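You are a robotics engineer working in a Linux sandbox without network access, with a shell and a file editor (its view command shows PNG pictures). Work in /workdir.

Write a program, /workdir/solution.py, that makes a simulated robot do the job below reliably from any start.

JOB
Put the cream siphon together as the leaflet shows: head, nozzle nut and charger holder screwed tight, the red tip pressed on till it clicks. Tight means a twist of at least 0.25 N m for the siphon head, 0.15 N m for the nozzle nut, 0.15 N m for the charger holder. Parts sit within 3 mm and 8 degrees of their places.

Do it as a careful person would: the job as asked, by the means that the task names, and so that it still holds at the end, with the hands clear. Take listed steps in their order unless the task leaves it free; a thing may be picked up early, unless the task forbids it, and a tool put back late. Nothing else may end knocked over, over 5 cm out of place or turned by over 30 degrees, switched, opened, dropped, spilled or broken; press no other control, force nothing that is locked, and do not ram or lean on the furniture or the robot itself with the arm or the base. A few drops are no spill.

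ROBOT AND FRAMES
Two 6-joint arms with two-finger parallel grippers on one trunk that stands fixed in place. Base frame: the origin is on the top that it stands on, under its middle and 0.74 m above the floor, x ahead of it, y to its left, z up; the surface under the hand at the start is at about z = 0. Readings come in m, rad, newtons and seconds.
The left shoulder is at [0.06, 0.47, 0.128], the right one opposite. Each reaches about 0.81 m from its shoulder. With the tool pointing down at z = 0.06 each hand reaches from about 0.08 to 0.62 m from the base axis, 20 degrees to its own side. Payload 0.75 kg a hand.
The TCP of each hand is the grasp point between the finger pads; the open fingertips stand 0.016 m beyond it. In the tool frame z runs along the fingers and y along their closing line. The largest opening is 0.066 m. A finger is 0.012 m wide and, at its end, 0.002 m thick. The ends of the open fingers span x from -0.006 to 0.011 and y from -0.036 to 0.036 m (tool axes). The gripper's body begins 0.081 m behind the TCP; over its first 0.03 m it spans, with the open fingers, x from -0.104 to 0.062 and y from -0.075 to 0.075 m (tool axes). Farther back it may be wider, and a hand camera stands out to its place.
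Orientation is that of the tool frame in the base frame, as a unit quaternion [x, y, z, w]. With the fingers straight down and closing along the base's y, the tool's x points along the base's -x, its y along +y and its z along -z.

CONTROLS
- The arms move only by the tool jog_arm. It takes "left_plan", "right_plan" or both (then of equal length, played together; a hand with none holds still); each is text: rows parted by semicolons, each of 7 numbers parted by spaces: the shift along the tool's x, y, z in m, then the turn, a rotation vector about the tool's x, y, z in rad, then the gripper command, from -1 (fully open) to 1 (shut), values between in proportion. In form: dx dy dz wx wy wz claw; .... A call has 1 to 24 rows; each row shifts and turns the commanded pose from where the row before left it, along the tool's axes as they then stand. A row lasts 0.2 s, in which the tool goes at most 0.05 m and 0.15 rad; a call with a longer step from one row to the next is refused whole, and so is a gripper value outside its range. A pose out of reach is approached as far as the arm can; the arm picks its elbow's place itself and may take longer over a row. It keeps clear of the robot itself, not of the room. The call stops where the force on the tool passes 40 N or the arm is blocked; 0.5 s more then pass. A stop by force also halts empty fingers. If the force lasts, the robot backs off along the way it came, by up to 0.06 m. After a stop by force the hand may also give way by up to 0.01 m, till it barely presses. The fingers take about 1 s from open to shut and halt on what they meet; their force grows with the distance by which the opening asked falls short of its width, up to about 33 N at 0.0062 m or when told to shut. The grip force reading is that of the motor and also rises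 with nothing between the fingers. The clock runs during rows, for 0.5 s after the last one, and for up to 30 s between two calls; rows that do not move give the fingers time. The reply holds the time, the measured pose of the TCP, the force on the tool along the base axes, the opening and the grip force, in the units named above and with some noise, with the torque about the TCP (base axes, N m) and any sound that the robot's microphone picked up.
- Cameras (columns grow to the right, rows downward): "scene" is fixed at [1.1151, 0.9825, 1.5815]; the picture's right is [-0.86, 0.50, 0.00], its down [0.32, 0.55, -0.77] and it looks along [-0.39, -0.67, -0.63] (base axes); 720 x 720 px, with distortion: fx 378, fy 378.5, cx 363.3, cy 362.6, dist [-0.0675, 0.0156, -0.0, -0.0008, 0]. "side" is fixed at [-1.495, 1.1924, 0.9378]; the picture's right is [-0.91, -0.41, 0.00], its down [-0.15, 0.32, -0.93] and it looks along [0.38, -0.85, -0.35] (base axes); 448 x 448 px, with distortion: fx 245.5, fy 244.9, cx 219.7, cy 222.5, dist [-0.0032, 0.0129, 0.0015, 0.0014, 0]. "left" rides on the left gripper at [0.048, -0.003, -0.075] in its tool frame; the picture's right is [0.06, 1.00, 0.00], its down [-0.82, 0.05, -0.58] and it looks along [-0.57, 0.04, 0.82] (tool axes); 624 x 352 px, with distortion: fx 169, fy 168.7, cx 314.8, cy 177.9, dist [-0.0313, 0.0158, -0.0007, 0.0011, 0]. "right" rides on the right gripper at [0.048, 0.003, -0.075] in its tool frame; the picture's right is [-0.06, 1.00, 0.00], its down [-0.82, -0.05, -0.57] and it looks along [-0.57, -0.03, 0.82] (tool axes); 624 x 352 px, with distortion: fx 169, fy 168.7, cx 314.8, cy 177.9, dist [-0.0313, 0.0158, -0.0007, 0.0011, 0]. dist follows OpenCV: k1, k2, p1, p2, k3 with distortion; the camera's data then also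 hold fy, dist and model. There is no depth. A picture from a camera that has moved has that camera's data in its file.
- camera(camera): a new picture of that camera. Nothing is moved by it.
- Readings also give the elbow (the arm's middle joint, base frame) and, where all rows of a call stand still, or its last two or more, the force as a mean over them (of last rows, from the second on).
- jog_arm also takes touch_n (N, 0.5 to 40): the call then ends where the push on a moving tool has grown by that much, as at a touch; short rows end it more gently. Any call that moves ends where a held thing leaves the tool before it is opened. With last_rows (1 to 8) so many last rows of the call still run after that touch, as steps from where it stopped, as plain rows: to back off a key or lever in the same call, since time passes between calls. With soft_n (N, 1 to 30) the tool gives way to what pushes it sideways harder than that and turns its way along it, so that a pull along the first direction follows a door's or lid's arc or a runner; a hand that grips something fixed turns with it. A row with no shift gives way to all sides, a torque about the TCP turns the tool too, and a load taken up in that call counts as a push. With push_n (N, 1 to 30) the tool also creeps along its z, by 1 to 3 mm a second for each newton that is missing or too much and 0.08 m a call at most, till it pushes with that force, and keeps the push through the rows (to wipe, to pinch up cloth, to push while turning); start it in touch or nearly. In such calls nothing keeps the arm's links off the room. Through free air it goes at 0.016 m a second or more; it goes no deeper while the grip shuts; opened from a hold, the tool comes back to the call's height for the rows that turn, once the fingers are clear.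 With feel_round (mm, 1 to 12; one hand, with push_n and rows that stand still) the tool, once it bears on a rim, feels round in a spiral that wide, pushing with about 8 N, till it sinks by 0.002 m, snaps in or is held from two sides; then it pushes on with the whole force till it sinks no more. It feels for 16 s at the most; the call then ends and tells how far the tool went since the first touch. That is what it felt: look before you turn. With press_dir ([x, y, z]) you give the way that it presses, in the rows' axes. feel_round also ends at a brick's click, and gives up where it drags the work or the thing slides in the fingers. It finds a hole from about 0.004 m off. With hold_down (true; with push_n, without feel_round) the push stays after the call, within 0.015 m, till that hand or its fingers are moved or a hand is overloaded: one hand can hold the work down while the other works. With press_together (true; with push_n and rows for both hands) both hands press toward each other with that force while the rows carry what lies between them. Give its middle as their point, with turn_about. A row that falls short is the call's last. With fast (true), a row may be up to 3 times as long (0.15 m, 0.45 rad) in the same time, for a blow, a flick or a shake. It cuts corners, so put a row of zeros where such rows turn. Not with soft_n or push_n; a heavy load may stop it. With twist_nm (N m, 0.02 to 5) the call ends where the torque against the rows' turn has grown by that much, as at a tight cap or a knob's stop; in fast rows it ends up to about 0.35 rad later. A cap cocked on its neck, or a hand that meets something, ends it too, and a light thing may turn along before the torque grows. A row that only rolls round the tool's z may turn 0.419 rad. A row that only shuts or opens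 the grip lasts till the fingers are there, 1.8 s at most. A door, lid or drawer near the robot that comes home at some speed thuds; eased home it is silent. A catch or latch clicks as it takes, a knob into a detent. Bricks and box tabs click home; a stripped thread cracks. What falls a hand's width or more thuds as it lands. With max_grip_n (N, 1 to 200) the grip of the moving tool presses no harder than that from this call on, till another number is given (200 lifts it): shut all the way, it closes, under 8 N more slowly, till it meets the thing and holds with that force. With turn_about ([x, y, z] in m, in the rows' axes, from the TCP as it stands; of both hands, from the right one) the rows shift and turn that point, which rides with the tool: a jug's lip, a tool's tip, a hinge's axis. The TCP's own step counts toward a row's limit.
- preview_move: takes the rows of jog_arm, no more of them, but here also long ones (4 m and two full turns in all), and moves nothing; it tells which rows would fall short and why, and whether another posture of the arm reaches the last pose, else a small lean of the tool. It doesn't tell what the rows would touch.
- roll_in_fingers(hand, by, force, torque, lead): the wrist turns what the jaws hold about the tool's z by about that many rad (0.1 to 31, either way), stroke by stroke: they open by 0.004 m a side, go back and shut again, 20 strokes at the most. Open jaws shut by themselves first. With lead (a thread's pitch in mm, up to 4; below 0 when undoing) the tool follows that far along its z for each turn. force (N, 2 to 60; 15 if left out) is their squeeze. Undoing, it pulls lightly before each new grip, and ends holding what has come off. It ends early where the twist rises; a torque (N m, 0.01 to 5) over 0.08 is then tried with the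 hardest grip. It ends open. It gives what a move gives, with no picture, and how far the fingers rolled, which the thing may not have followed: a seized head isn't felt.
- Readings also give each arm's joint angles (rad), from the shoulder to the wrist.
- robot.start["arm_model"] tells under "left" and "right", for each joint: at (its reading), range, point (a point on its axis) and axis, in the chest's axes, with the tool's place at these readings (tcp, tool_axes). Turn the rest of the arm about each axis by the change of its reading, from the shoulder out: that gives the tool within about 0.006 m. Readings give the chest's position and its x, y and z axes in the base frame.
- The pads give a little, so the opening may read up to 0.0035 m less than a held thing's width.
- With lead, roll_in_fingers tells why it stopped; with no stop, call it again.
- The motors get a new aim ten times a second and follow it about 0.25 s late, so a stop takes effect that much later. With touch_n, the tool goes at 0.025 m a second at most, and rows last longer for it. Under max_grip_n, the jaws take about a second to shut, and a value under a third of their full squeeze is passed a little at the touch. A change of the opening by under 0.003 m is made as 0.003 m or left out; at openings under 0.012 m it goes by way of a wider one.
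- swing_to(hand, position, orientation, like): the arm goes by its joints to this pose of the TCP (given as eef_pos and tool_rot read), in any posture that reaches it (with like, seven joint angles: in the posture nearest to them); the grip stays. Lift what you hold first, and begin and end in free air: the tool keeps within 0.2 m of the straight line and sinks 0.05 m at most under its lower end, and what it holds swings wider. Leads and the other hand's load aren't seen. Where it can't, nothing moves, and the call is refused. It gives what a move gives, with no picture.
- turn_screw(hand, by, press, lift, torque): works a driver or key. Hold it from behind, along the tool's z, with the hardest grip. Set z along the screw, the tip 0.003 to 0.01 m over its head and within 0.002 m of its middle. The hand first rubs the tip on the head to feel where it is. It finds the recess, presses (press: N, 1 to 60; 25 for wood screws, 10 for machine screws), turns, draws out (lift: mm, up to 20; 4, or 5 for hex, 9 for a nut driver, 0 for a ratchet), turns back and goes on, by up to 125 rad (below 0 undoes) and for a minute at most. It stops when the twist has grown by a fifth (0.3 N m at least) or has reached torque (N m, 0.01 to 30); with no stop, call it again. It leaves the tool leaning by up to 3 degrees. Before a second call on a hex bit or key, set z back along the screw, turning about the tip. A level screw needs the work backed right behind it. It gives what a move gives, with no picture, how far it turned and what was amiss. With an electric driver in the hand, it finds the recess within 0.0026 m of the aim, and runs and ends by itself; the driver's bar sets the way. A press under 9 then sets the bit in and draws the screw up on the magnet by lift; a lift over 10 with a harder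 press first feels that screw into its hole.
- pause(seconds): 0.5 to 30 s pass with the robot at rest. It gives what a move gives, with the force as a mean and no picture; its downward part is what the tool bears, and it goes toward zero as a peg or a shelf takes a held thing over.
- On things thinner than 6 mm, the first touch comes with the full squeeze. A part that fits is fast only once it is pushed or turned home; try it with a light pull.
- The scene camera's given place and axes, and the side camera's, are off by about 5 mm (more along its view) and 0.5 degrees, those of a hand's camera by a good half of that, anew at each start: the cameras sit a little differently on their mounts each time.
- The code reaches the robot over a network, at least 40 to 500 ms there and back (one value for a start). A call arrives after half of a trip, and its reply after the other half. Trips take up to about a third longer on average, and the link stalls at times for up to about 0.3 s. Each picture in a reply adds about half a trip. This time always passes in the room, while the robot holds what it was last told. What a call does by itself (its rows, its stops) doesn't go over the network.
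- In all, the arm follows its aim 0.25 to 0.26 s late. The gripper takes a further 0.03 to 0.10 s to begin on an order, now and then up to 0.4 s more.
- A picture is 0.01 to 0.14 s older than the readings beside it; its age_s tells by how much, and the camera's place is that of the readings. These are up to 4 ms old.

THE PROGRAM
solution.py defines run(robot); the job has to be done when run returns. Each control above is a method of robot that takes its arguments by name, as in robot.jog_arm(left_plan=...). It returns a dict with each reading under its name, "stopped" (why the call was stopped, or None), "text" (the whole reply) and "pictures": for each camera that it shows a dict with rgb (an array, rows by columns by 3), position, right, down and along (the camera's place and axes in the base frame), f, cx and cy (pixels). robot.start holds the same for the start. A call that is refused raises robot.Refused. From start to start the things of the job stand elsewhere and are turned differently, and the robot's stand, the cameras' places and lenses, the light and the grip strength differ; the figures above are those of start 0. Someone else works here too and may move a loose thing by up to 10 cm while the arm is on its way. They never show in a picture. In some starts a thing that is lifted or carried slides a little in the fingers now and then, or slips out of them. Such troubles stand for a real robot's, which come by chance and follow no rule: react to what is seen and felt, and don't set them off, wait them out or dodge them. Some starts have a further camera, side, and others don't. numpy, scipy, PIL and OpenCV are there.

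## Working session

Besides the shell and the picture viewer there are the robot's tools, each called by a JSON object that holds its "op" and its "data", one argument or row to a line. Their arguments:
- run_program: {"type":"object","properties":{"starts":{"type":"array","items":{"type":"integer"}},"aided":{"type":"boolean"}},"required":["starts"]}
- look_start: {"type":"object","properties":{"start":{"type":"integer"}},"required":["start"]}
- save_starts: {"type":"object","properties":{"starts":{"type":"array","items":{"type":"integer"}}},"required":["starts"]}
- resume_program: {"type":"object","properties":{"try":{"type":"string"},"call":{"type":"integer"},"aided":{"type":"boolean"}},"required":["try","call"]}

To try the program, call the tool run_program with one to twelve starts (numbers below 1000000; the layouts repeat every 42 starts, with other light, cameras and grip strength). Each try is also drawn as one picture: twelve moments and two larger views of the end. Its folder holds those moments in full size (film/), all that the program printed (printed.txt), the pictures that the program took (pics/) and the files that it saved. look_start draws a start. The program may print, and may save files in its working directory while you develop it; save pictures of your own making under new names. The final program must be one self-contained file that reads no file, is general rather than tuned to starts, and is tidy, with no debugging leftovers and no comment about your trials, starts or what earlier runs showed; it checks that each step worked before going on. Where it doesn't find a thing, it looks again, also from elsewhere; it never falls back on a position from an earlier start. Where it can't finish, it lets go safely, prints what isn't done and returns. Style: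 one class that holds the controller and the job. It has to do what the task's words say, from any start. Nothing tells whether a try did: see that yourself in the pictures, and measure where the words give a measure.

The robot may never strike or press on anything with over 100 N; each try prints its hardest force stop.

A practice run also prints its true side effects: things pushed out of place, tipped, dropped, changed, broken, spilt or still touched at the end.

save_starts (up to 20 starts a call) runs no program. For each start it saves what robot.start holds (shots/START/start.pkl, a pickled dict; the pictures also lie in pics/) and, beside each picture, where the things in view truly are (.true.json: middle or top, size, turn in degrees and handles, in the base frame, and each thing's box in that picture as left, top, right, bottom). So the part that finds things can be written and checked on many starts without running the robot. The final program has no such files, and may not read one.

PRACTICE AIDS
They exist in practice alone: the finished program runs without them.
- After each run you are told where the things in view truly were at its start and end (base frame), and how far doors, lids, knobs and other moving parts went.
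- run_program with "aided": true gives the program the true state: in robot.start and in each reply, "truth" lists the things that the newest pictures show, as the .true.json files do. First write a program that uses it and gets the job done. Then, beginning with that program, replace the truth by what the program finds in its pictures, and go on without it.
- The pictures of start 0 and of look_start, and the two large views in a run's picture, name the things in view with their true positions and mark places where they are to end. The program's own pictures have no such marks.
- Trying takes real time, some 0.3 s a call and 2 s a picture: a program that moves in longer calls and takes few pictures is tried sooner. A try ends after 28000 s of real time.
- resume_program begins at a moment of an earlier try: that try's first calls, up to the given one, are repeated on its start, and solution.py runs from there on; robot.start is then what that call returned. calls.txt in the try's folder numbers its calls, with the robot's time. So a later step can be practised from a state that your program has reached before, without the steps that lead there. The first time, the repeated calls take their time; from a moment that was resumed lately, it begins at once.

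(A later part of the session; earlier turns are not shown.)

```bash
cd /workdir && ls && cat build.sh && wc -l src/*.py && cat src/a_head.py src/b_parts.py
```

```text
__pycache__
ba.py
build.sh
cal
design.py
dev.py
ed.py
fake.py
fit.py
geo.py
harness.py
ov.py
pics
plot.py
poses0.pkl
runs
sfm.py
shots
show.py
siphon.py
solution.py
src
src_v1
st.sh
start0
t1.py
t10.py
t11.py
t12.py
t13.py
t14.py
t15.py
t16.py
t17.py
t18.py
t19.py
t2.py
t20.py
t21.py
t22.py
t23.py
t24.py
t25.py
t26.py
t27.py
t28.py
t3.py
t4.py
t5.py
t6.py
t7.py
t8.py
t9.py
tools.py
v
#!/bin/bash
cd /workdir; cat src/[a-z]_*.py > siphon.py; python -c "import siphon"
   227 src/a_head.py
   329 src/b_parts.py
   148 src/c_fit.py
   120 src/c_seek.py
   369 src/d_motion.py
   268 src/e_see.py
   203 src/f_hands.py
   124 src/g_screw.py
   105 src/h_job.py
     6 src/z_end.py
  1899 total
"""Puts the cream siphon together with two arms, guided by the two hand cameras.

The arms first calibrate themselves from pictures of the room. Each part is then found by fitting its
outline to several pictures, taken up, lined up over its seat while the other hand's camera watches from
the side, set in, and screwed or pressed home while the other hand holds the bottle.
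"""
from contextlib import suppress
from functools import cache
from itertools import combinations
from types import SimpleNamespace as Record

import cv2
import numpy as np
from scipy import ndimage
from scipy.sparse import coo_matrix, csgraph
from scipy.spatial import ConvexHull, cKDTree
from scipy.spatial.transform import Rotation

MM = 0.001
UP = np.array([0.0, 0.0, 1.0])

# ---------------------------------------------------------------- geometry


def unit(v):
    v = np.asarray(v, float)
    return v / np.maximum(np.linalg.norm(v, axis=-1, keepdims=True), 1e-12)


def length(v):
    return np.linalg.norm(v, axis=-1)


def turn(axis, angle):
    """Rotation about a coordinate axis, for one angle or an array of them."""
    angle = np.asarray(angle, float)
    i, j = (axis + 1) % 3, (axis + 2) % 3
    R = np.zeros(angle.shape + (3, 3))
    R[..., axis, axis] = 1
    R[..., i, i] = R[..., j, j] = np.cos(angle)
    R[..., j, i] = np.sin(angle)
    R[..., i, j] = -np.sin(angle)
    return R


def rotation(v):
    return Rotation.from_rotvec(v).as_matrix()


def rotvec(R):
    return Rotation.from_matrix(R).as_rotvec()


def pose(R=np.eye(3), p=(0.0, 0.0, 0.0)):
    R, p = np.asarray(R, float), np.asarray(p, float)
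    M = np.zeros(np.broadcast_shapes(R.shape[:-2], p.shape[:-1]) + (4, 4))
    M[..., :3, :3], M[..., :3, 3], M[..., 3, 3] = R, p, 1
    return M


def invert(M):
    R = np.swapaxes(M[..., :3, :3], -1, -2)
    return pose(R, -(R @ M[..., :3, 3:])[..., 0])


def apply(M, points):
    return np.asarray(points) @ np.swapaxes(M[..., :3, :3], -1, -2) + (M[..., None, :3, 3] if M.ndim > 2 else M[:3, 3])


def shifted(M, by):
    return pose(M[..., :3, :3], M[..., :3, 3] + by)


def about(point, spin):
    """The move that turns by a rotation vector about a point."""
    return pose(rotation(spin), point - rotation(spin) @ point)


def frame(z, x=(1.0, 0.013, 0.007)):
    """Axes with the given z, and with x as near to the given one as can be."""
    z = unit(z)
    y = unit(np.cross(z, x))
    return np.stack([np.cross(y, z), y, np.broadcast_to(z, y.shape)], -1)


def pointing(heading, tilt=0.0, lean=0.0):
    """Tool axes: fingers down, then tilted toward the heading that the hand's camera faces."""
    return turn(2, heading) @ turn(1, -np.asarray(tilt)) @ turn(0, lean) @ np.diag([-1.0, 1.0, -1.0])


def between(A, B, shares):
    swing = rotvec(B[:3, :3] @ A[:3, :3].T)
    return pose(rotation(np.outer(shares, swing)) @ A[:3, :3], A[:3, 3] + np.outer(shares, B[:3, 3] - A[:3, 3]))


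def skew(v):
    return np.cross(np.eye(3), v[..., None, :])


# ---------------------------------------------------------------- the arms

SIDE = {"left": 1.0, "right": -1.0}
OTHER = {"left": "right", "right": "left"}
SHOULDER = np.array([0.06, 0.47, 0.128])
UPPER_ARM = np.array([0.05955, 0.0, 0.3])
FOREARM, HAND = 0.3, 0.1997
LOWEST = np.array([-3.054, -1.815, 0.035, -3.054, -1.832, -3.054])
HIGHEST = np.array([3.054, 1.221, 3.106, 3.054, 2.199, 3.054])
PLAY = np.array([0.0015, 0.016, 0.006, 0.001, 0.001, 0.001])  # half of each joint's dead band from friction
STIFFNESS = np.array([200.0, 200.0, 200.0, 50.0, 50.0, 15.0])  # N m for each radian by which a joint is held back
TRAVEL = np.array([1.5, 1.5, 1.2, 0.7, 0.8, 0.5])  # what a radian of each joint counts in a path's length
WIDEST, FINGERTIP = 0.066, 0.016
PAD = np.array([0.003, 0.0, 0.006])  # middle of the finger pads, tool frame

# Balls that cover the hand (x, y, z, radius in mm); those of a finger count y from its inner face.
FINGER_BALLS = MM * np.array([
    (0, 1.5, 13, 3), (6.5, 1.5, 13, 3), (0, 2.5, 6, 3.5), (7, 2.5, 6, 3.5), (1, 4.5, -3, 4.5), (8, 4.5, -3, 4.5),
    (1, 6.5, -13, 6), (11, 6.5, -13, 6), (2, 9, -26, 8), (13, 9, -26, 8), (4, 15, -44, 13), (18, 15, -44, 13),
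    (5, 19, -62, 16), (18, 19, -62, 16)])
BODY_BALLS = MM * np.array(
    [(x, y, -100, 24) for x in (-15, 15) for y in (-58, -29, 0, 29, 58)]
    + [(47, 0, -86, 19), (-52, 0, -115, 28), (-84, 0, -114, 26), (-70, 0, -135, 26), (-7, 0, -148, 46), (0, 0, -200, 45)])
# A finger as two convex pieces, by cross sections: z, least x, greatest x, inner y, outer y in mm.
FINGER_PIECES = ([(16, -2.5, 9, 0, 2), (-37, -7, 21, 1.3, 21)],
                 [(-35, -7, 20, 1.3, 20), (-44, -8, 30, 1.5, 32), (-60, -9, 33, 2, 35), (-85, -12, 14, 2.5, 45)])
BODY_PIECES = ([(-75, -35, 35, -78, 78), (-130, -35, 35, -78, 78)], [(-95, -106, -30, -25, 25), (-150, -90, -30, -25, 25)],
               [(-130, -45, 35, -40, 40), (-240, -45, 45, -45, 45)])


def chain(side, q):
    """Tool pose, joint axes and a point on each axis, for one set of joint angles or many."""
    q = np.moveaxis(np.asarray(q, float), -1, 0)
    upper = turn(2, -side * q[0]) @ turn(1, q[1])
    fore = upper @ turn(1, q[2] - np.pi / 2)
    bent = fore @ turn(0, -side * q[3]) @ turn(1, q[4])
    R = bent @ turn(0, -side * q[5]) @ turn(1, np.pi / 2)
    zero = np.zeros(upper.shape[:-1])
    shoulder = zero + SHOULDER * (1, side, 1)
    elbow = shoulder + upper @ UPPER_ARM
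    wrist = elbow + FOREARM * fore[..., 0]
    axes = np.stack([zero - side * UP, upper[..., 1], upper[..., 1], -side * fore[..., 0], bent[..., 1], -side * bent[..., 0]], -2)
    return pose(R, wrist + HAND * R[..., 2]), axes, np.stack([shoulder, shoulder, elbow, wrist, wrist, wrist], -2)


def jacobian(side, q, point=(0.0, 0.0, 0.0)):
    tool, axes, pivots = chain(side, q)
    return np.vstack([np.cross(axes, apply(tool, point) - pivots).T, axes.T])


def postures(side, tool):
    """Both wrist postures for each tool pose; NaN where it is out of reach."""
    span = tool[..., :3, 3] - HAND * tool[..., :3, 2] - SHOULDER * (1, side, 1)
    heading, out, far, upper = np.arctan2(span[..., 1], span[..., 0]), length(span[..., :2]), length(span), length(UPPER_ARM)
    with np.errstate(invalid="ignore"):
        lean = np.arctan2(out, span[..., 2]) - np.arccos((upper ** 2 + far ** 2 - FOREARM ** 2) / (2 * upper * far))
    pitch = -np.arctan2(span[..., 2] - upper * np.cos(lean), out - upper * np.sin(lean))
    lift = lean - np.arctan2(UPPER_ARM[0], UPPER_ARM[2])
    A = turn(1, -pitch) @ turn(2, -heading) @ tool[..., :3, :3] @ turn(1, -np.pi / 2)
    return np.stack([np.stack([-side * heading, lift, pitch - lift + np.pi / 2,
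                               -side * np.arctan2(s * A[..., 1, 0], -s * A[..., 2, 0]), s * np.arccos(A[..., 0, 0].clip(-1, 1)),
                               -side * np.arctan2(s * A[..., 0, 1], s * A[..., 0, 2])], -1) for s in (1, -1)], -2)


def nearest(options, q):
    """Of two wrist postures the one nearer to q, with its rolls counted on from those of q."""
    options = q + (options - q + np.pi) % (2 * np.pi) - np.pi
    return options[np.argmin(np.abs(options - q).sum(-1))]


def weight_torque(side, q):
    """About the torque that each joint bears from the arm's weight."""
    tool, axes, pivots = chain(side, q)
    shoulder, elbow, wrist = (pivots[..., i:i + 1, :] for i in (0, 2, 3))
    links = (((shoulder + elbow) / 2, 8.0, 1), ((elbow + wrist) / 2, 7.0, 2),
             (wrist + 0.09 * tool[..., None, :3, 2] - 0.02 * tool[..., None, :3, 0], 9.0, 5))
    return sum(weight * (np.cross(middle - pivots, -UP) * axes).sum(-1) * (np.arange(6) <= last) for middle, weight, last in links)


# An arm's errors: joint offsets, joint sag per N m, shift and tilt of its foot, shift and turn of its camera.
ERROR_SPREAD = np.array([0.035] * 6 + [1e-6, 0.002, 0.003, 0.005, 0.005, 0.005]
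                        + [0.002, 0.002, 0.002, 0.003, 0.003, 1e-6] + [0.003] * 3 + [0.005] * 3)


def foot_pose(side, errors):
    R, foot = rotation(errors[15:18]), SHOULDER * (1, side, 0)
    return pose(R, foot - R @ foot + errors[12:15])


def true_angles(side, errors, q):
    return q + errors[:6] + errors[6:12] * weight_torque(side, q)


def true_tool(side, errors, q):
    return foot_pose(side, errors) @ chain(side, true_angles(side, errors, q))[0]


def true_mount(errors, mount):
    return pose(rotation(errors[21:24]), errors[18:21]) @ mount


def hand_balls(opening):
    fingers = FINGER_BALLS + (0, opening / 2, 0, 0)
    return np.vstack([fingers, fingers * (1, -1, 1, 1), BODY_BALLS])


def hull(sections, side=1, offset=0.0):
    corners = [(x * MM, side * (y * MM + offset), z * MM) for z, x0, x1, y0, y1 in sections for x in (x0, x1) for y in (y0, y1)]
    return np.unique(ConvexHull(corners).equations.round(7), axis=0)


def hand_hulls(opening, body):
    fingers = [hull(piece, side, opening / 2) for piece in FINGER_PIECES for side in (1, -1)]
    return fingers + [hull(piece) for piece in BODY_PIECES if body]


def behind_hulls(hulls, eye, points, margin):
    """Which points are hidden from the eye by convex pieces; the pieces count wider by a margin per metre of distance."""
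    hidden = np.zeros(len(points), bool)
    rays = points - eye
    for planes in hulls:
        start = planes[:, :3] @ eye + planes[:, 3]
        rate = rays @ planes[:, :3].T - margin * length(rays)[:, None]
        at = -start / np.where(np.abs(rate) < 1e-12, 1e-12, rate)
        hidden |= np.where(rate < 0, at, 0).max(1).clip(0) < np.where(rate >= 0, at, 1).min(1).clip(max=1)
    return hidden


# ---------------------------------------------------------------- the parts

SAMPLE = 0.6 * MM  # spacing of outline points
DEPTH_CELL, RIM = 0.25 * MM, 120  # the map of a solid's cross section: its cells, and how many of them lie round it


def solid(profile, place=np.eye(4)):
    """A solid of revolution. The profile is a closed outline: radius, height (mm) and how plainly that corner shows."""
    table = np.array(profile, float)
    corners, creases = table[:, :2] * MM, table[:, 2]
    steps = np.roll(corners, -1, 0) - corners
    normals = unit(steps[:, ::-1] * (1, -1))
    rings, walls = [], []
    for corner, step, before, after, crease in zip(corners, steps, np.roll(normals, 1, 0), normals, creases):
        convex = before[0] * after[1] - before[1] * after[0] > 0
        if corner[0] > 0 and (convex or crease):
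            angles = np.linspace(0, 2 * np.pi, int(2 * np.pi * corner[0] / SAMPLE), endpoint=False)
            rings.append(np.column_stack([np.tile([*corner, *before, *after, crease, convex], (len(angles), 1)), angles]))
        if after[0] > 0.05:
            count = max(1, round(length(step) / SAMPLE))
            walls.append(np.column_stack([corner + np.outer((np.arange(count) + 0.5) / count, step), np.tile(after, (count, 1))]))
    radius, low, high = corners[:, 0].max(), corners[:, 1].min(), corners[:, 1].max()
    middle = int(radius / DEPTH_CELL) + RIM
    filled = np.zeros((int((high - low) / DEPTH_CELL) + 2 * RIM, 2 * middle + 1), np.uint8)
    for side in (1, -1):
        cv2.fillPoly(filled, [np.round(16 * ((corners * (side, 1) - (0, low)) / DEPTH_CELL + (middle, RIM))).astype(np.int32)], 1, shift=4)
    depth = (cv2.distanceTransform(filled, cv2.DIST_L2, 5) - cv2.distanceTransform(1 - filled, cv2.DIST_L2, 5))[:, middle:] * DEPTH_CELL
    return Record(place=place, rings=np.vstack(rings), walls=np.vstack(walls), depth=depth, radius=radius, low=low, high=high)


def depth_in(body, points):
    """How deep the points (in the solid's frame) lie in it; negative outside."""
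    spots = np.stack([(points[..., 2] - body.low) / DEPTH_CELL + RIM, length(points[..., :2]) / DEPTH_CELL], -1)
    cells = (spots + 0.5).clip(0, np.array(body.depth.shape) - 1).astype(int)
    return body.depth[cells[..., 0], cells[..., 1]] - DEPTH_CELL * (length(spots - cells) - 1).clip(0) * 0.85


def rod(start, end, radius):
    start, end = np.array(start, float), np.array(end, float)
    size = length(end - start)
    return solid([(0, 0, 0), (radius, 0, 0), (radius, size, 0), (0, size, 0)], pose(frame(end - start, (0, 1, 0)), start * MM))


def outline(body, eye, stride):
    """Contours and creases of a solid as seen from the eye: points, tangents, outward normals, weights, contour flags."""
    away, bearing = np.hypot(eye[0], eye[1]), np.arctan2(eye[1], eye[0])
    r, z, r0, z0, r1, z1, crease, convex, angle = body.rings[::stride].T
    across, above = away * np.cos(angle - bearing) - r, eye[2] - z
    front0, front1 = r0 * across + z0 * above > 0, r1 * across + z1 * above > 0
    contour = (front0 != front1) & (convex > 0)
    keep = contour | (front0 & front1 & (crease > 0))
    rings = np.column_stack([r, z, r0 + r1, z0 + z1, angle, np.where(contour, 1, crease), contour])[keep]
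    walls = body.walls[stride // 2::stride]
    cosine = (walls[:, 0] - walls[:, 3] * (eye[2] - walls[:, 1]) / walls[:, 2]) / max(away, 1e-9)
    walls, cosine = walls[np.abs(cosine) < 1], cosine[np.abs(cosine) < 1]
    walls = [np.column_stack([walls, bearing + side * np.arccos(cosine), np.ones((len(walls), 2))]) for side in (1, -1)]
    r, z, out, rise, angle, weight, contour = np.vstack([rings, *walls]).T
    radial = np.column_stack([np.cos(angle), np.sin(angle), 0 * angle])
    normals = unit(radial * out[:, None] + UP * rise[:, None])
    tangents = np.cross(UP, radial)
    tangents[len(rings):] = np.cross(normals, tangents)[len(rings):]
    return radial * r[:, None] + UP * z[:, None], tangents, normals, weight, contour > 0


def behind_solid(body, eye, points):
    """Which points the solid hides from the eye, all in the solid's frame."""
    rays = eye - points
    far = length(rays)
    rays = rays / far[:, None]
    flat = np.maximum((rays[:, :2] ** 2).sum(1), 1e-9)
    middle = -(points[:, :2] * rays[:, :2]).sum(1) / flat
    half = np.sqrt(np.maximum(middle ** 2 - ((points[:, :2] ** 2).sum(1) - body.radius ** 2) / flat, 0))
    ends = (np.array([[body.low], [body.high]]) - points[:, 2]) / np.where(np.abs(rays[:, 2]) < 1e-9, 1e-9, rays[:, 2])
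    first = np.maximum(np.maximum(middle - half, ends.min(0)), 0)
    last = np.minimum(np.minimum(middle + half, ends.max(0)), far)
    hidden = last - first > 0.7 * MM
    along = first[hidden, None] + (last - first)[hidden, None] * np.linspace(0.1, 0.98, 26) ** 1.5
< truncated lines 374-375 >
...)
    return hidden


VALVE = np.array([16.0, 0.0, 0.0]) * MM  # the two bosses, in the head's frame
INLET = np.array([-15.6, 0.0, 0.0]) * MM
# Each part's z runs from the end that goes on first to the end that stays on top.
SHAPES = {
    "bottle": [solid([(0, 0, 0), (30, 0, 1), (30, 9, 1), (29.9, 107, 0), (28.5, 115, 0), (24.2, 123, 0), (24, 140, 1),
                      (21.4, 140, 1), (21.4, 100, 0), (0, 100, 0)])],
    "gasket": [solid([(15.8, 0, 1), (20.3, 0, 1), (20.3, 8.3, 0), (23.3, 8.3, 1), (23.3, 11, 1), (15.8, 11, 1)])],
    "head": [solid([(0, 15, 0), (25, 15, 0), (25, 0, 1), (29.9, 0, 1), (29.9, 15, 0.3), (29.9, 22, 0), (26.9, 28.3, 1), (0, 28.3, 0)]),
             solid([(4.3, 26, 0), (7.1, 26, 0), (7.1, 28.3, 0.3), (7.1, 46, 1), (4.3, 46, 1)], pose(p=VALVE)),
             solid([(4.8, 26, 0), (9.2, 26, 0), (9.2, 28.3, 0.3), (9.2, 42.3, 1), (4.8, 42.3, 1)], pose(p=INLET)),
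             rod((23, 0, 34), (36, 0, 35), 3), rod((35, 0, 35), (47, 0, 11), 3)],
    "piston": [solid([(0, 0, 0), (3.5, 0, 1), (3.5, 17.5, 0), (5.9, 17.5, 1), (5.9, 26, 0.5), (0, 26, 0)])],
    "nut": [solid([(7.5, 0, 1), (10.7, 0, 0.3), (11.5, 0.8, 0), (11.5, 17.5, 0.4), (10.8, 21.4, 0.7), (4.7, 21.4, 0.3), (4.7, 33, 0.7),
                   (3.3, 33, 1), (3.3, 18, 0), (7.5, 18, 0)])],
    "charger": [solid([(0, 0, 0), (4.2, 0, 1), (4.2, 11, 0.3), (6.9, 14.8, 0), (8.8, 20, 0), (8.8, 56, 0), (7.7, 60.3, 0),
                       (4.5, 64, 0.3), (0, 64, 0)])],
    "holder": [solid([(10, 0, 0.6), (12.6, 0, 0.15), (13.3, 0.7, 0), (13.3, 65.5, 0), (10.5, 72, 0.1), (0, 72, 0), (0, 69, 0), (10, 69, 0)])],
    "tip": [solid([(4.7, 0, 1), (7.7, 0, 0.7), (7.7, 16, 0), (9.1, 25.7, 0), (7.9, 32.8, 0), (5.5, 37.6, 0.5), (4.5, 37.6, 1)])],
    "nest": [solid([(4.5, 0, 0), (16, 0, 0.5), (16, 14, 0.7), (4.5, 14, 1)])],
}
SHAPES["other nest"] = SHAPES["nest"]
SHAPES["sweep"] = [rod((0, 0, 128), (0, 0, 230), 55), rod((0, 0, 230), (0, 0, 400), 115)]  # what the screwing hand needs over the bottle
HEIGHT = {name: solids[0].high for name, solids in SHAPES.items()}
RADIUS = {name: solids[0].radius for name, solids in SHAPES.items()}


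def taken(height, depth, width, force, tilt, level, aside=0.0):
    return Record(height=height * MM, depth=depth * MM, width=width * MM, force=force, tilt=tilt, level=level, aside=aside * MM)


# Where the pads meet each part's axis and how far that is from the fingertips, its width there (mm), the squeeze (N),
# how far the hand may tilt when the part stands (rad), and how much a tilt counts against the grasp.
GRIPS = {"bottle": taken(133, 7, 48, 200, 0.9, 0.3), "gasket": taken(9.6, 3.6, 8, 8, 0.6, 1.0, 19.3), "head": taken(13, 8, 59.8, 200, 0.7, 0.5),
         "piston": taken(22, 3.5, 11.8, 15, 0.9, 0.0), "nut": taken(12, 8, 23, 20, 0.9, 0.0), "charger": taken(44, 7, 17.6, 20, 0.9, 0.0),
         "holder": taken(48, 9, 27, 20, 0.9, 0.0), "tip": taken(10, 5.5, 15.4, 12, 0.9, 0.0)}


def seated(base, axis, mouth, depth, entered, loose, home, push=3.0):
    return Record(base=base, axis=axis, mouth=mouth * MM, depth=depth * MM, entered=entered * MM, loose=loose * MM, home=home * MM, push=push)


# The parts in the leaflet's order: what each goes on and where; the height of the mouth there; how far the hand lowers it from the
# mouth, and how far at least; the height of its end when it lies loose and when it is home (mm); the push that sets it on (N).
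SEATS = {"gasket": seated("bottle", 0 * UP, 140, 5, 2, 132, 132), "head": seated("bottle", 0 * UP, 142.7, 10, 5, 134, 128, 4.5),
         "piston": seated("head", VALVE, 46, 16, 4, 30, 30), "nut": seated("head", VALVE, 56, 16, 5, 40, 37),
         "charger": seated("head", INLET, 42.3, 11, 5, 32, 32), "holder": seated("head", INLET, 96, 57, 18, 39, 33),
         "tip": seated("nut", 0 * UP, 33.5, 6, 2, 29, 22, 6.0)}
# How the hand takes a part from above to drive it home: where the pads meet it and how far that is from the fingertips, and how far
# the hand rises to turn back; for a thread also its pitch (m) and the twist that counts as tight (N m).
DRIVES = {"head": Record(height=0.015, depth=0.008, lift=0.04, pitch=0.002, tight=0.25),
          "nut": Record(height=0.014, depth=0.004, lift=0.0, pitch=0.001, tight=0.15),
          "holder": Record(height=0.06, depth=0.008, lift=0.0, pitch=0.0015, tight=0.15),
          "tip": Record(height=0.031, depth=0.002)}


def centred(place, grip):
    """The place of a part in the tool's frame once the pads have squared it up between them."""
    middle, axis = apply(place, grip.height * UP), unit(place[:3, 2] * (1, 0, 1))
    middle[1] = np.sign(middle[1]) * grip.aside
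    return pose(frame(axis, place[:3, 0]), middle - grip.height * axis)


def distance_to(name, place, points):
    """About how far the points are from a part."""
    return -np.max([depth_in(body, apply(invert(place @ body.place), points)) for body in SHAPES[name]], 0)


def part_balls(name):
    radius, height = RADIUS[name], HEIGHT[name]
    size = min(radius, height / 2)
    ring = [(0, 0)] if size > 0.9 * radius else [(np.cos(a), np.sin(a)) for a in np.arange(10) * np.pi / 5]
    levels = np.linspace(size, height - size, int(np.ceil((height - 2 * size) / size)) + 1)
    balls = [((radius - size) * x, (radius - size) * y, z, 1.15 * size) for x, y in ring for z in levels]
    extras = [(*apply(body.place, (0, 0, z)), 1.4 * body.radius) for body in SHAPES[name][1:] for z in (body.low, body.high)]
    return np.array(balls + extras)


def middle_of(name, place):
    return apply(place, (0, 0, HEIGHT[name] / 2))


def within(name, place, points, margin):
    """Which points lie in the cylinder round a part, made larger by the margin."""
    local = apply(invert(place), points)
    return (length(local[..., :2]) < RADIUS[name] + margin) & (np.abs(local[..., 2] - HEIGHT[name] / 2) < HEIGHT[name] / 2 + margin)


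def moved(parts, M):
    return {name: M @ place for name, place in parts.items()}


def end_over_end(name, place):
    return place @ pose(turn(0, np.pi), HEIGHT[name] * UP)


# ---------------------------------------------------------------- pictures


def picture_pose(picture):
    u, _, v = np.linalg.svd(np.column_stack([picture["right"], picture["down"], picture["along"]]))
    return pose(u @ v, picture["position"])


def lens_of(picture):
    return Record(focal=np.array([picture["f"], picture.get("fy", picture["f"])]), centre=np.array([picture["cx"], picture["cy"]]),
                  warp=np.array(picture.get("dist", [0.0] * 5), float), size=np.array(picture["rgb"].shape[1::-1]))


def project(lens, camera, points):
    local = (points - camera[:3, 3]) @ camera[:3, :3]
    flat = local[..., :2] / np.maximum(local[..., 2:], 1e-4)
    r2 = np.minimum((flat ** 2).sum(-1, keepdims=True), 9)
    k1, k2, p1, p2 = lens.warp[:4]
    warped = flat * (1 + k1 * r2 + k2 * r2 ** 2 + 2 * (flat @ (p2, p1))[..., None]) + r2 * (p2, p1)
    return warped * lens.focal + lens.centre


def rays_of(lens, pixels):
    matrix = np.array([[lens.focal[0], 0, lens.centre[0]], [0, lens.focal[1], lens.centre[1]], [0, 0, 1]])
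    flat = cv2.undistortPointsIter(np.asarray(pixels, float).reshape(-1, 1, 2), matrix, lens.warp, None, None, (3, 40, 1e-9))
    return unit(np.column_stack([flat[:, 0], np.ones(len(flat))]))


def sample(image, pixels):
    grid = np.float32(pixels).reshape(-1, pixels.shape[-2], 2)
    values = cv2.remap(image, grid, None, cv2.INTER_LINEAR, borderMode=cv2.BORDER_REPLICATE)
    return values.reshape(pixels.shape[:-1] + image.shape[2:])


def in_sight(view, points, margin=2.0):
    """Which points lie in the picture, and not behind a hand (margin in pixels)."""
    pixels = project(view.lens, view.camera, points)
    seen = (pixels > 2).all(-1) & (pixels < view.lens.size - 3).all(-1)
    for to_tool, hulls in view.hands:
        seen[seen] = ~behind_hulls(hulls, apply(to_tool, view.camera[:3, 3]), apply(to_tool, points[seen]), margin / view.lens.focal[0])
    return seen


def features(view):
    """Features off the robot's hands: their rays in the camera's frame, and their descriptions.

    They are sought in a stereographic redrawing of the picture, in which shapes stay the same all over the wide view."""
    scale, half = 2.6 * view.lens.focal[0], np.array([285, 200])

    def rays_at(spots):
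        flat = (spots - half) / scale
        square = (flat ** 2).sum(-1, keepdims=True)
        return np.concatenate([2 * flat, 1 - square], -1) / (1 + square)

    grid = np.dstack(np.meshgrid(np.arange(2 * half[0]), np.arange(2 * half[1])))
    drawn = sample(view.smooth.mean(2), project(view.lens, np.eye(4), rays_at(grid)))
    points, marks = cv2.SIFT_create(contrastThreshold=0.01, enable_precise_upscale=True).detectAndCompute(np.uint8(drawn), None)
    spots, sizes = np.array([point.pt for point in points]), np.array([point.size for point in points])
    rays = rays_at(spots)
    pixels = project(view.lens, np.eye(4), rays)
    keep = in_sight(view, apply(view.camera, 2 * rays), margin=6) & (sizes < 14) & (np.minimum(pixels, view.lens.size - pixels).min(1) > 6)
    return Record(rays=rays[keep], marks=np.sqrt(marks / marks.sum(1, keepdims=True))[keep], sizes=sizes[keep],
                  spots=np.unique(spots[keep], axis=0, return_index=True, return_inverse=True)[1:])


def matches(first, second, cameras, gate):
    """Pairs of features that look alike and whose rays meet within the gate (rad), with how unlike they are."""
    rays0, rays1 = first.rays @ cameras[0][:3, :3].T, second.rays @ cameras[1][:3, :3].T
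    base = unit(cameras[1][:3, 3] - cameras[0][:3, 3])
    fits = np.abs(np.float32(unit(np.cross(base, rays0))) @ np.float32(rays1.T)) < gate
    fits &= np.arccos(rays1 @ base) > np.arccos(rays0 @ base)[:, None] - gate
    alike = (first.marks @ second.marks.T) * fits
    best = alike.argmax(1)
    runner_up, winner = np.sqrt(2 - 2 * np.partition(alike, -2, 1)[:, -2:].clip(max=1)).T
    i = np.flatnonzero((alike.argmax(0)[best] == np.arange(len(best))) & (winner < 0.8 * runner_up) & (winner < 0.42))
    if gate > 0.05 and len(i) >= 10:
        flat0, flat1 = (rays[:, :2] / rays[:, 2:] for rays in (first.rays[i], second.rays[best[i]]))
        agree = cv2.findEssentialMat(flat0, flat1, np.eye(3), cv2.RANSAC, 0.99, 0.006, 300)[1]
        i = i[:0] if agree is None else i[agree.ravel() > 0]
    i = i if len(i) >= (10 if gate > 0.05 else 5) else i[:0]
    return [(unlike, *pair) for unlike, *pair in zip(winner[i], *(f.spots[0][f.spots[1].ravel()][k] for f, k in ((first, i), (second, best[i]))))]


def tracks(found, cameras, gate):
    """Features followed through several pictures: for each sighting its picture, its track and its ray."""
    links = sorted((unlike, (a, i), (b, j)) for a, b in combinations(range(len(found)), 2)
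                   for unlike, i, j in matches(found[a], found[b], (cameras[a], cameras[b]), gate))
    track_of = {}
    for _, *ends in links:
        one, two = (track_of.setdefault(end, {end[0]: end[1]}) for end in ends)
        if not one.keys() & two.keys():
            both = {**one, **two}
            eyes = cameras[list(both), :3, 3]
            rays = np.array([cameras[a, :3, :3] @ found[a].rays[i] for a, i in both.items()])
            if len(both) == 2 or gate > 0.05 or length(unit(meeting_point(eyes, rays) - eyes) - rays).max() < gate:
                track_of.update(dict.fromkeys(both.items(), both))
    chosen = {id(track): track for track in track_of.values() if len(track) >= 3}.values()
    sightings = np.array([(a, number, *found[a].rays[i]) for number, track in enumerate(chosen) for a, i in track.items()])
    return sightings[:, 0].astype(int), sightings[:, 1].astype(int), sightings[:, 2:]


def meeting_point(eyes, rays):
    across = np.eye(3) - rays[:, :, None] * rays[:, None]
    return np.linalg.solve(across.sum(0) + 1e-7 * np.eye(3), (across @ eyes[..., None]).sum(0)[:, 0] + 1e-6 * rays[0])


def summed(index, values, count):
    total = np.zeros((count,) + values.shape[1:])
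    np.add.at(total, index, values)
    return total


def adjust_bundle(cameras_of, errors, spread, picture, track, rays, focal, widths):
    """The errors with which all sightings agree; also the tracked points, their scatter (m) and the misses (pixels)."""
    cameras = cameras_of(errors)
    n, m = len(cameras), track.max() + 1
    seen = (cameras[picture, :3, :3] @ rays[..., None])[..., 0]
    eyes, across = cameras[picture, :3, 3], np.eye(3) - seen[:, :, None] * seen[:, None]
    points = np.linalg.solve(summed(track, across, m) + 1e-6 * np.eye(3), summed(track, across @ eyes[..., None], m))[..., 0]
    ahead = summed(track, ((points[track] - eyes) * seen).sum(1), m) / np.bincount(track)
    unlikely = ((ahead < 0.05) | (ahead > 6))[track]
    points[track[unlikely]] = (eyes + 2 * seen)[unlikely]
    for width in widths:
        cameras = cameras_of(errors)
        moved = np.array([cameras_of(errors + 1e-6 * e) for e in np.eye(len(errors))])
        spin = moved[..., :3, :3] @ np.swapaxes(cameras[:, :3, :3], 1, 2)
        by_error = np.concatenate([moved[..., :3, 3] - cameras[:, :3, 3], spin[..., [2, 0, 1], [1, 2, 0]]], -1).reshape(len(errors), -1).T / 1e-6
        seen = (cameras[picture, :3, :3] @ rays[..., None])[..., 0]
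        span = points[track] - cameras[picture, :3, 3]
        far, toward = length(span), unit(span)
        miss = (toward - seen) * focal
        trust = (1 / (1 + (length(miss) / width) ** 2) / 0.3 ** 2)[:, None, None]
        by_point = (np.eye(3) - toward[:, :, None] * toward[:, None]) * (focal / far)[:, None, None]
        by_camera = np.concatenate([-by_point, skew(seen) * focal], 2)
        point_t, camera_t = trust * np.swapaxes(by_point, 1, 2), trust * np.swapaxes(by_camera, 1, 2)
        ranges = summed(track, far, m) / np.bincount(track)
        scatter = np.linalg.inv(summed(track, point_t @ by_point, m) + np.eye(3) / (0.3 * ranges[:, None, None]) ** 2)
        point_pull = summed(track, point_t @ miss[..., None], m)
        shared = np.zeros((m, n, 6, 3))
        shared[track, picture] = camera_t @ by_point
        shared = shared.reshape(m, 6 * n, 3)
        reduced = -np.tensordot(shared @ scatter, shared, ((0, 2), (0, 2)))
        for i, block in enumerate(summed(picture, camera_t @ by_camera, n)):
            reduced[6 * i:6 * i + 6, 6 * i:6 * i + 6] += block
        pull = summed(picture, camera_t @ miss[..., None], n).ravel() - (shared @ (scatter @ point_pull)).sum(0).ravel()
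        change = -np.linalg.solve(by_error.T @ reduced @ by_error + np.diag(spread ** -2), by_error.T @ pull + errors / spread ** 2)
        moves = -(scatter @ (point_pull + ((by_error @ change) @ shared)[..., None]))[..., 0]
        errors = errors + change
        points = points + moves * np.minimum(1, 0.4 * ranges / (length(moves) + 1e-9))[:, None]
    return errors, points, np.sqrt(np.trace(scatter, axis1=1, axis2=2)), length(miss)
```

```bash
cd /workdir && cat src/g_screw.py src/h_job.py src/z_end.py
```

```text
    # ------------------------------------------------------------ screwing and pressing

    def hold_bottle(self, hand):
        grasps, q, cost = self.holds(hand, self.places["bottle"])
        if np.isinf(cost.min()):
            raise self.Trouble("the bottle cannot be held where it stands")
        self.note("hold", cost.min(), cost.argmin() // 48, q[cost.argmin(), 0].round(2))
        self.set_grip(hand, WIDEST, max_grip_n=200)
        self.travel(hand, q[cost.argmin(), 0])
        for back in (0.035, 0.0):
            self.refit_built([self.look(hand)])
            goal = self.regrasp("bottle", grasps[cost.argmin()], self.tool(hand)) @ pose(p=(0, 0, -back))
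            self.glide(hand, goal, 0.006)
            self.settle(hand, goal, 0.001, rise=0.003)
        self.close_on(hand, "bottle", 200)

    def from_above(self, name, roll):
        """The turner's pose on the part's axis, with its last joint about at this roll and its fingers beside what is in their way."""
        drive, place = DRIVES[name], self.places[name]
        tools = place @ self.grasps(name, np.linspace(-np.pi, np.pi, 120, endpoint=False), 0.0, drive.height, drive.depth, 0.0)
        rolls = -SIDE[self.turner] * self.angles(self.turner, tools)[:, 0, 5]
        cost = np.abs(rolls - roll) + 9 * (np.abs(rolls) > 2.85)
        if name in ("head", "tip"):
            cost += 9 * (np.abs(tools[:, :3, 0] @ place[:3, 0]) < 0.8)
        if np.isnan(cost).all():
            raise self.Trouble(f"the {name} cannot be reached from above")
        return tools[np.nanargmin(cost)]

    def rolled(self):
        return -SIDE[self.turner] * self.arms[self.turner].q[5]

    def roll(self, angle, step, **options):
        """Turns the turner's last joint alone; positive angles tighten."""
        count = int(abs(angle) / step) + 1
        return self.send(self.turner, list(self.arms[self.turner].aim @ pose(turn(2, angle * np.arange(1, count + 1) / count))), **options)

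    def twist(self, reply):
        """The torque against the turner's tightening."""
        arm = self.arms[self.turner]
        return -chain(arm.side, arm.q)[0][:3, 2] @ reply[self.turner + "_moment"]

    def hold_and_hover(self, name, roll):
        """One hand takes hold of the bottle, and the other opens over the part."""
        self.rest(self.turner)
        self.hold_bottle(OTHER[self.turner])
        self.set_grip(self.turner, GRIPS[name].width + 0.013, max_grip_n=200)
        goal = self.angles(self.turner, shifted(self.from_above(name, roll), APPROACH * UP))[0]
        if np.isnan(goal).any():
            raise self.Trouble(f"the {name} cannot be reached from above")
        self.travel(self.turner, goal)

    def reach_round(self, name, heights):
        """Lowers the turner on the part's axis by these heights, looking anew before each."""
        for up in heights:
            self.refit_built([self.look(self.turner)], np.arange(-3, 4) * 0.3 if name == "head" and up else (0.0,))
            goal = shifted(self.from_above(name, self.rolled()), up * UP)
            self.glide(self.turner, goal, 0.007)
            self.settle(self.turner, goal, 0.002 if up else 0.0008, UP * (FINGERTIP - DRIVES[name].depth), 0.004 if up else 0.0015)

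    def tighten(self, tight, friction):
        """Turns on in small steps till the twist is well over tight, or stays over it while the fingers slide.

        Not so if the wrist runs out of turn or the part runs free."""
        felt = []
        while self.rolled() < 2.82:
            reply = self.roll(0.08 if felt and felt[-1] > tight else 0.12, 0.05)
            felt.append(self.twist(reply) - friction)
            self.note("   tighten", self.rolled(), felt[-1], reply[OTHER[self.turner] + "_moment"][2])
            if felt[-1] > tight + SURPLUS and self.twist(self.call("pause", seconds=0.5)) - friction > tight + 0.6 * SURPLUS:
                return True
            if len(felt) >= 14 and np.median(felt[-14:]) > tight + 0.3 * SURPLUS and np.mean(felt[-5:]) < np.mean(felt[-14:-9]) + 0.03:
                return True
            if len(felt) >= 5 and max(felt[-5:]) < 0.04:
                break
        return False

    def screw(self, name):
        """Screws a part that lies on its thread tight, stroke by stroke."""
        hand, drive, seat = self.turner, DRIVES[name], SEATS[name]
        self.hold_and_hover(name, -STROKE - 0.2)
        idle, snags = [self.twist(self.roll(0.1, 0.05)) for _ in range(2)], 0
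        for stroke in range(11):
            self.reach_round(name, (0.02, 0) if drive.lift or not stroke else (0,))
            self.close_on(hand, name, 12)
            start, tight = self.rolled(), False
            self.glide(hand, shifted(self.tool(hand), -0.002 * UP))
            reply = self.roll(STROKE - 0.05 - start, 0.25, twist_nm=0.1)
            left = self.built[name] - seat.home - drive.pitch * (self.rolled() - start) / (2 * np.pi)
            self.note("stroke", start, self.rolled(), "left", left * 1000, self.twist(reply), reply[OTHER[hand] + "_moment"][2], np.round(idle, 2))
            if not reply["stopped"]:
                idle.append(self.twist(reply))
            elif left > 0.5 * (seat.loose - seat.home) and snags < 2:
                snags += 1
                self.roll(-min(1.5, self.rolled() + 2.85), 0.2)
            else:
                self.set_grip(hand, max_grip_n=200)
                tight = self.tighten(drive.tight, np.clip(np.median(idle), 0.0, 0.2))
            angle = self.rolled() - start
            self.built[name] = max(seat.home, self.built[name] - drive.pitch * angle / (2 * np.pi))
            self.stand(self.places["bottle"] @ pose(turn(2, -angle * (name == "head"))))
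            if tight:
                return
            if drive.lift:
                self.withdraw(hand, drive.lift)
            else:
                self.set_grip(hand, GRIPS[name].width + 0.012, max_grip_n=200)
            self.roll(-SIDE[hand] * self.angles(hand, self.from_above(name, -STROKE))[0, 5] - self.rolled(), 0.41)
        raise self.Trouble(f"the {name} does not come tight")

    def press(self, name):
        """Presses a part straight down till it clicks."""
        hand, arm = self.turner, self.arms[self.turner]
        self.hold_and_hover(name, 0.0)
        self.reach_round(name, (0.02, 0))
        self.close_on(hand, name, 200)
        start, self.sounds = self.tool(hand), []
        for _ in range(18):
            sunk = start[2, 3] - self.tool(hand)[2, 3]
            push = self.glide(hand, shifted(start, -(sunk + 0.003) * UP), 0.002)[hand + "_ft_force"][2]
            self.note("   press", (self.tool(hand) - start)[:3, 3] * 1000, push)
            if any("snap" in sound or "click" in sound for sound in self.sounds) or push > 33 or sunk > 0.016:
                break
        self.send(hand, [chain(arm.side, arm.q)[0]])

    # ------------------------------------------------------------ the steps

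    def place_bottle(self):
        """Stands the bottle where both hands can work on it."""
        self.find_siphon()
        spot, self.turner = self.work_spot()
        if length((spot - self.places["bottle"][:3, 3])[:2]) > 0.001:
            ground = pose(p=spot)
            hand = self.take("bottle", ground, 0.0)
            self.bring(hand, ground, 0.0)
            self.lower(hand, ground, 0.008, 0.002)
            self.sink(hand, ground, 0.02, 6.0)
            self.let_go(hand)
            self.find_siphon()
            if length(self.places["bottle"][:3, 3] - spot) > 0.02:
                raise self.Trouble("the bottle does not stand where it was put")

    def line_up(self, hand, name):
        """Brings the held part just over its mouth, till the pictures show it in line."""
        for _ in range(6):
            self.sight(hand)
            *aside, height = self.offset(hand, self.seat(name))
            self.note("offset", self.offset(hand, self.seat(name)) * 1000, (self.tool(hand) @ self.arms[hand].load.place)[:2, 2])
            if length(aside) < 0.0005 and height < 0.0055:
                return
            high = height > 0.014 or length(aside) > 0.004
            self.lower(hand, self.seat(name), 0.01 if high else 0.003, 0.002 if high else 0.0004)

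    def put_on(self, name):
        """Takes a part up and sets it on its seat, while the other hand watches from the side."""
        seat = SEATS[name]
        if not self.on_siphon(name):
            self.locate(name)
        hand = self.take(name, self.seat(name), seat.depth)
        self.bring(hand, self.seat(name), seat.depth)
        marks = np.vstack([apply(self.seat(name), np.outer([-0.015, 0], UP)), apply(self.tool(hand) @ self.arms[hand].load.place, -0.002 * UP)])
        if not self.look_at(OTHER[hand], marks, 0.11, (0.15, 0.6), [self.view_from(hand).camera[:3, 3]]):
            raise self.Trouble(f"the seat of the {name} cannot be watched")
        for peck in range(5):
            self.line_up(hand, name)
            mouth = shifted(self.seat(name), 0.0008 * (peck > 1) * turn(2, 2.1 * peck)[0])
            depth = self.sink(hand, mouth, seat.depth, seat.push)
            self.note("sunk", depth * 1000)
            if depth > seat.entered:
                break
            self.glide(hand, self.over(hand, mouth, 0.009), 0.004)
        else:
            raise self.Trouble(f"the {name} does not go onto its seat")
        self.let_go(hand)
        if np.isinf(self.inspect(name, [self.look(hand), self.look(OTHER[hand])])):
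            raise self.Trouble(f"the {name} does not sit right")

    def assemble(self, name):
        """One step of the leaflet."""
        if name == "bottle":
            return self.place_bottle()
        if name not in self.built:
            self.put_on(name)
        if name in DRIVES:
            (self.press if name == "tip" else self.screw)(name)
            self.withdraw(self.turner, 0.045)
            self.withdraw(OTHER[self.turner], 0.06)
            self.rest(OTHER[self.turner])
            if self.inspect(name) > 0.0022:
                raise self.Trouble(f"the {name} is not home")
        self.built[name] = SEATS[name].home
        self.stand(self.places["bottle"])

    def clear_hands(self):
        """Puts down what is held, lets go of what is gripped, and takes both hands out of the way."""
        hands = sorted(self.arms, key=lambda hand: (bool(self.arms[hand].load), -self.tool(hand)[2, 3]))
        for hand in hands * 2:
            arm = self.arms[hand]
            with suppress(self.Trouble, self.robot.Refused):
                if arm.load:
                    self.put_back(hand)
                elif arm.grip == 1 or self.clearance(hand, arm.q)[0] < 0.004:
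                    self.withdraw(hand, 0.05)
            with suppress(self.Trouble, self.robot.Refused):
                self.rest(hand)

    def achieve(self, name):
        """Tries a step till it has worked, looking at how things stand after each trouble."""
        for attempt in range(ATTEMPTS):
            try:
                if attempt % 3 == 2:
                    self.seek([other for other in LOOKS if other not in self.built and not self.on_siphon(other)], self.survey())
                if attempt and name in SEATS:
                    self.find_siphon()
                    self.inspect(name)
                self.assemble(name)
                return True
            except (self.Trouble, self.robot.Refused) as trouble:
                print(f"{name}: {trouble}")
                self.note("TROUBLE", trouble)
            finally:
                self.clear_hands()
        return False

    def run(self):
        self.take_stock()
        steps = ["bottle", *SEATS]
        while steps and self.achieve(steps[0]):
            steps.pop(0)
        print("Not done: " + ", ".join(steps) if steps else "The siphon is put together.")
    def note(self, *words):
        pass


def run(robot):
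    SiphonJob(robot).run()
```

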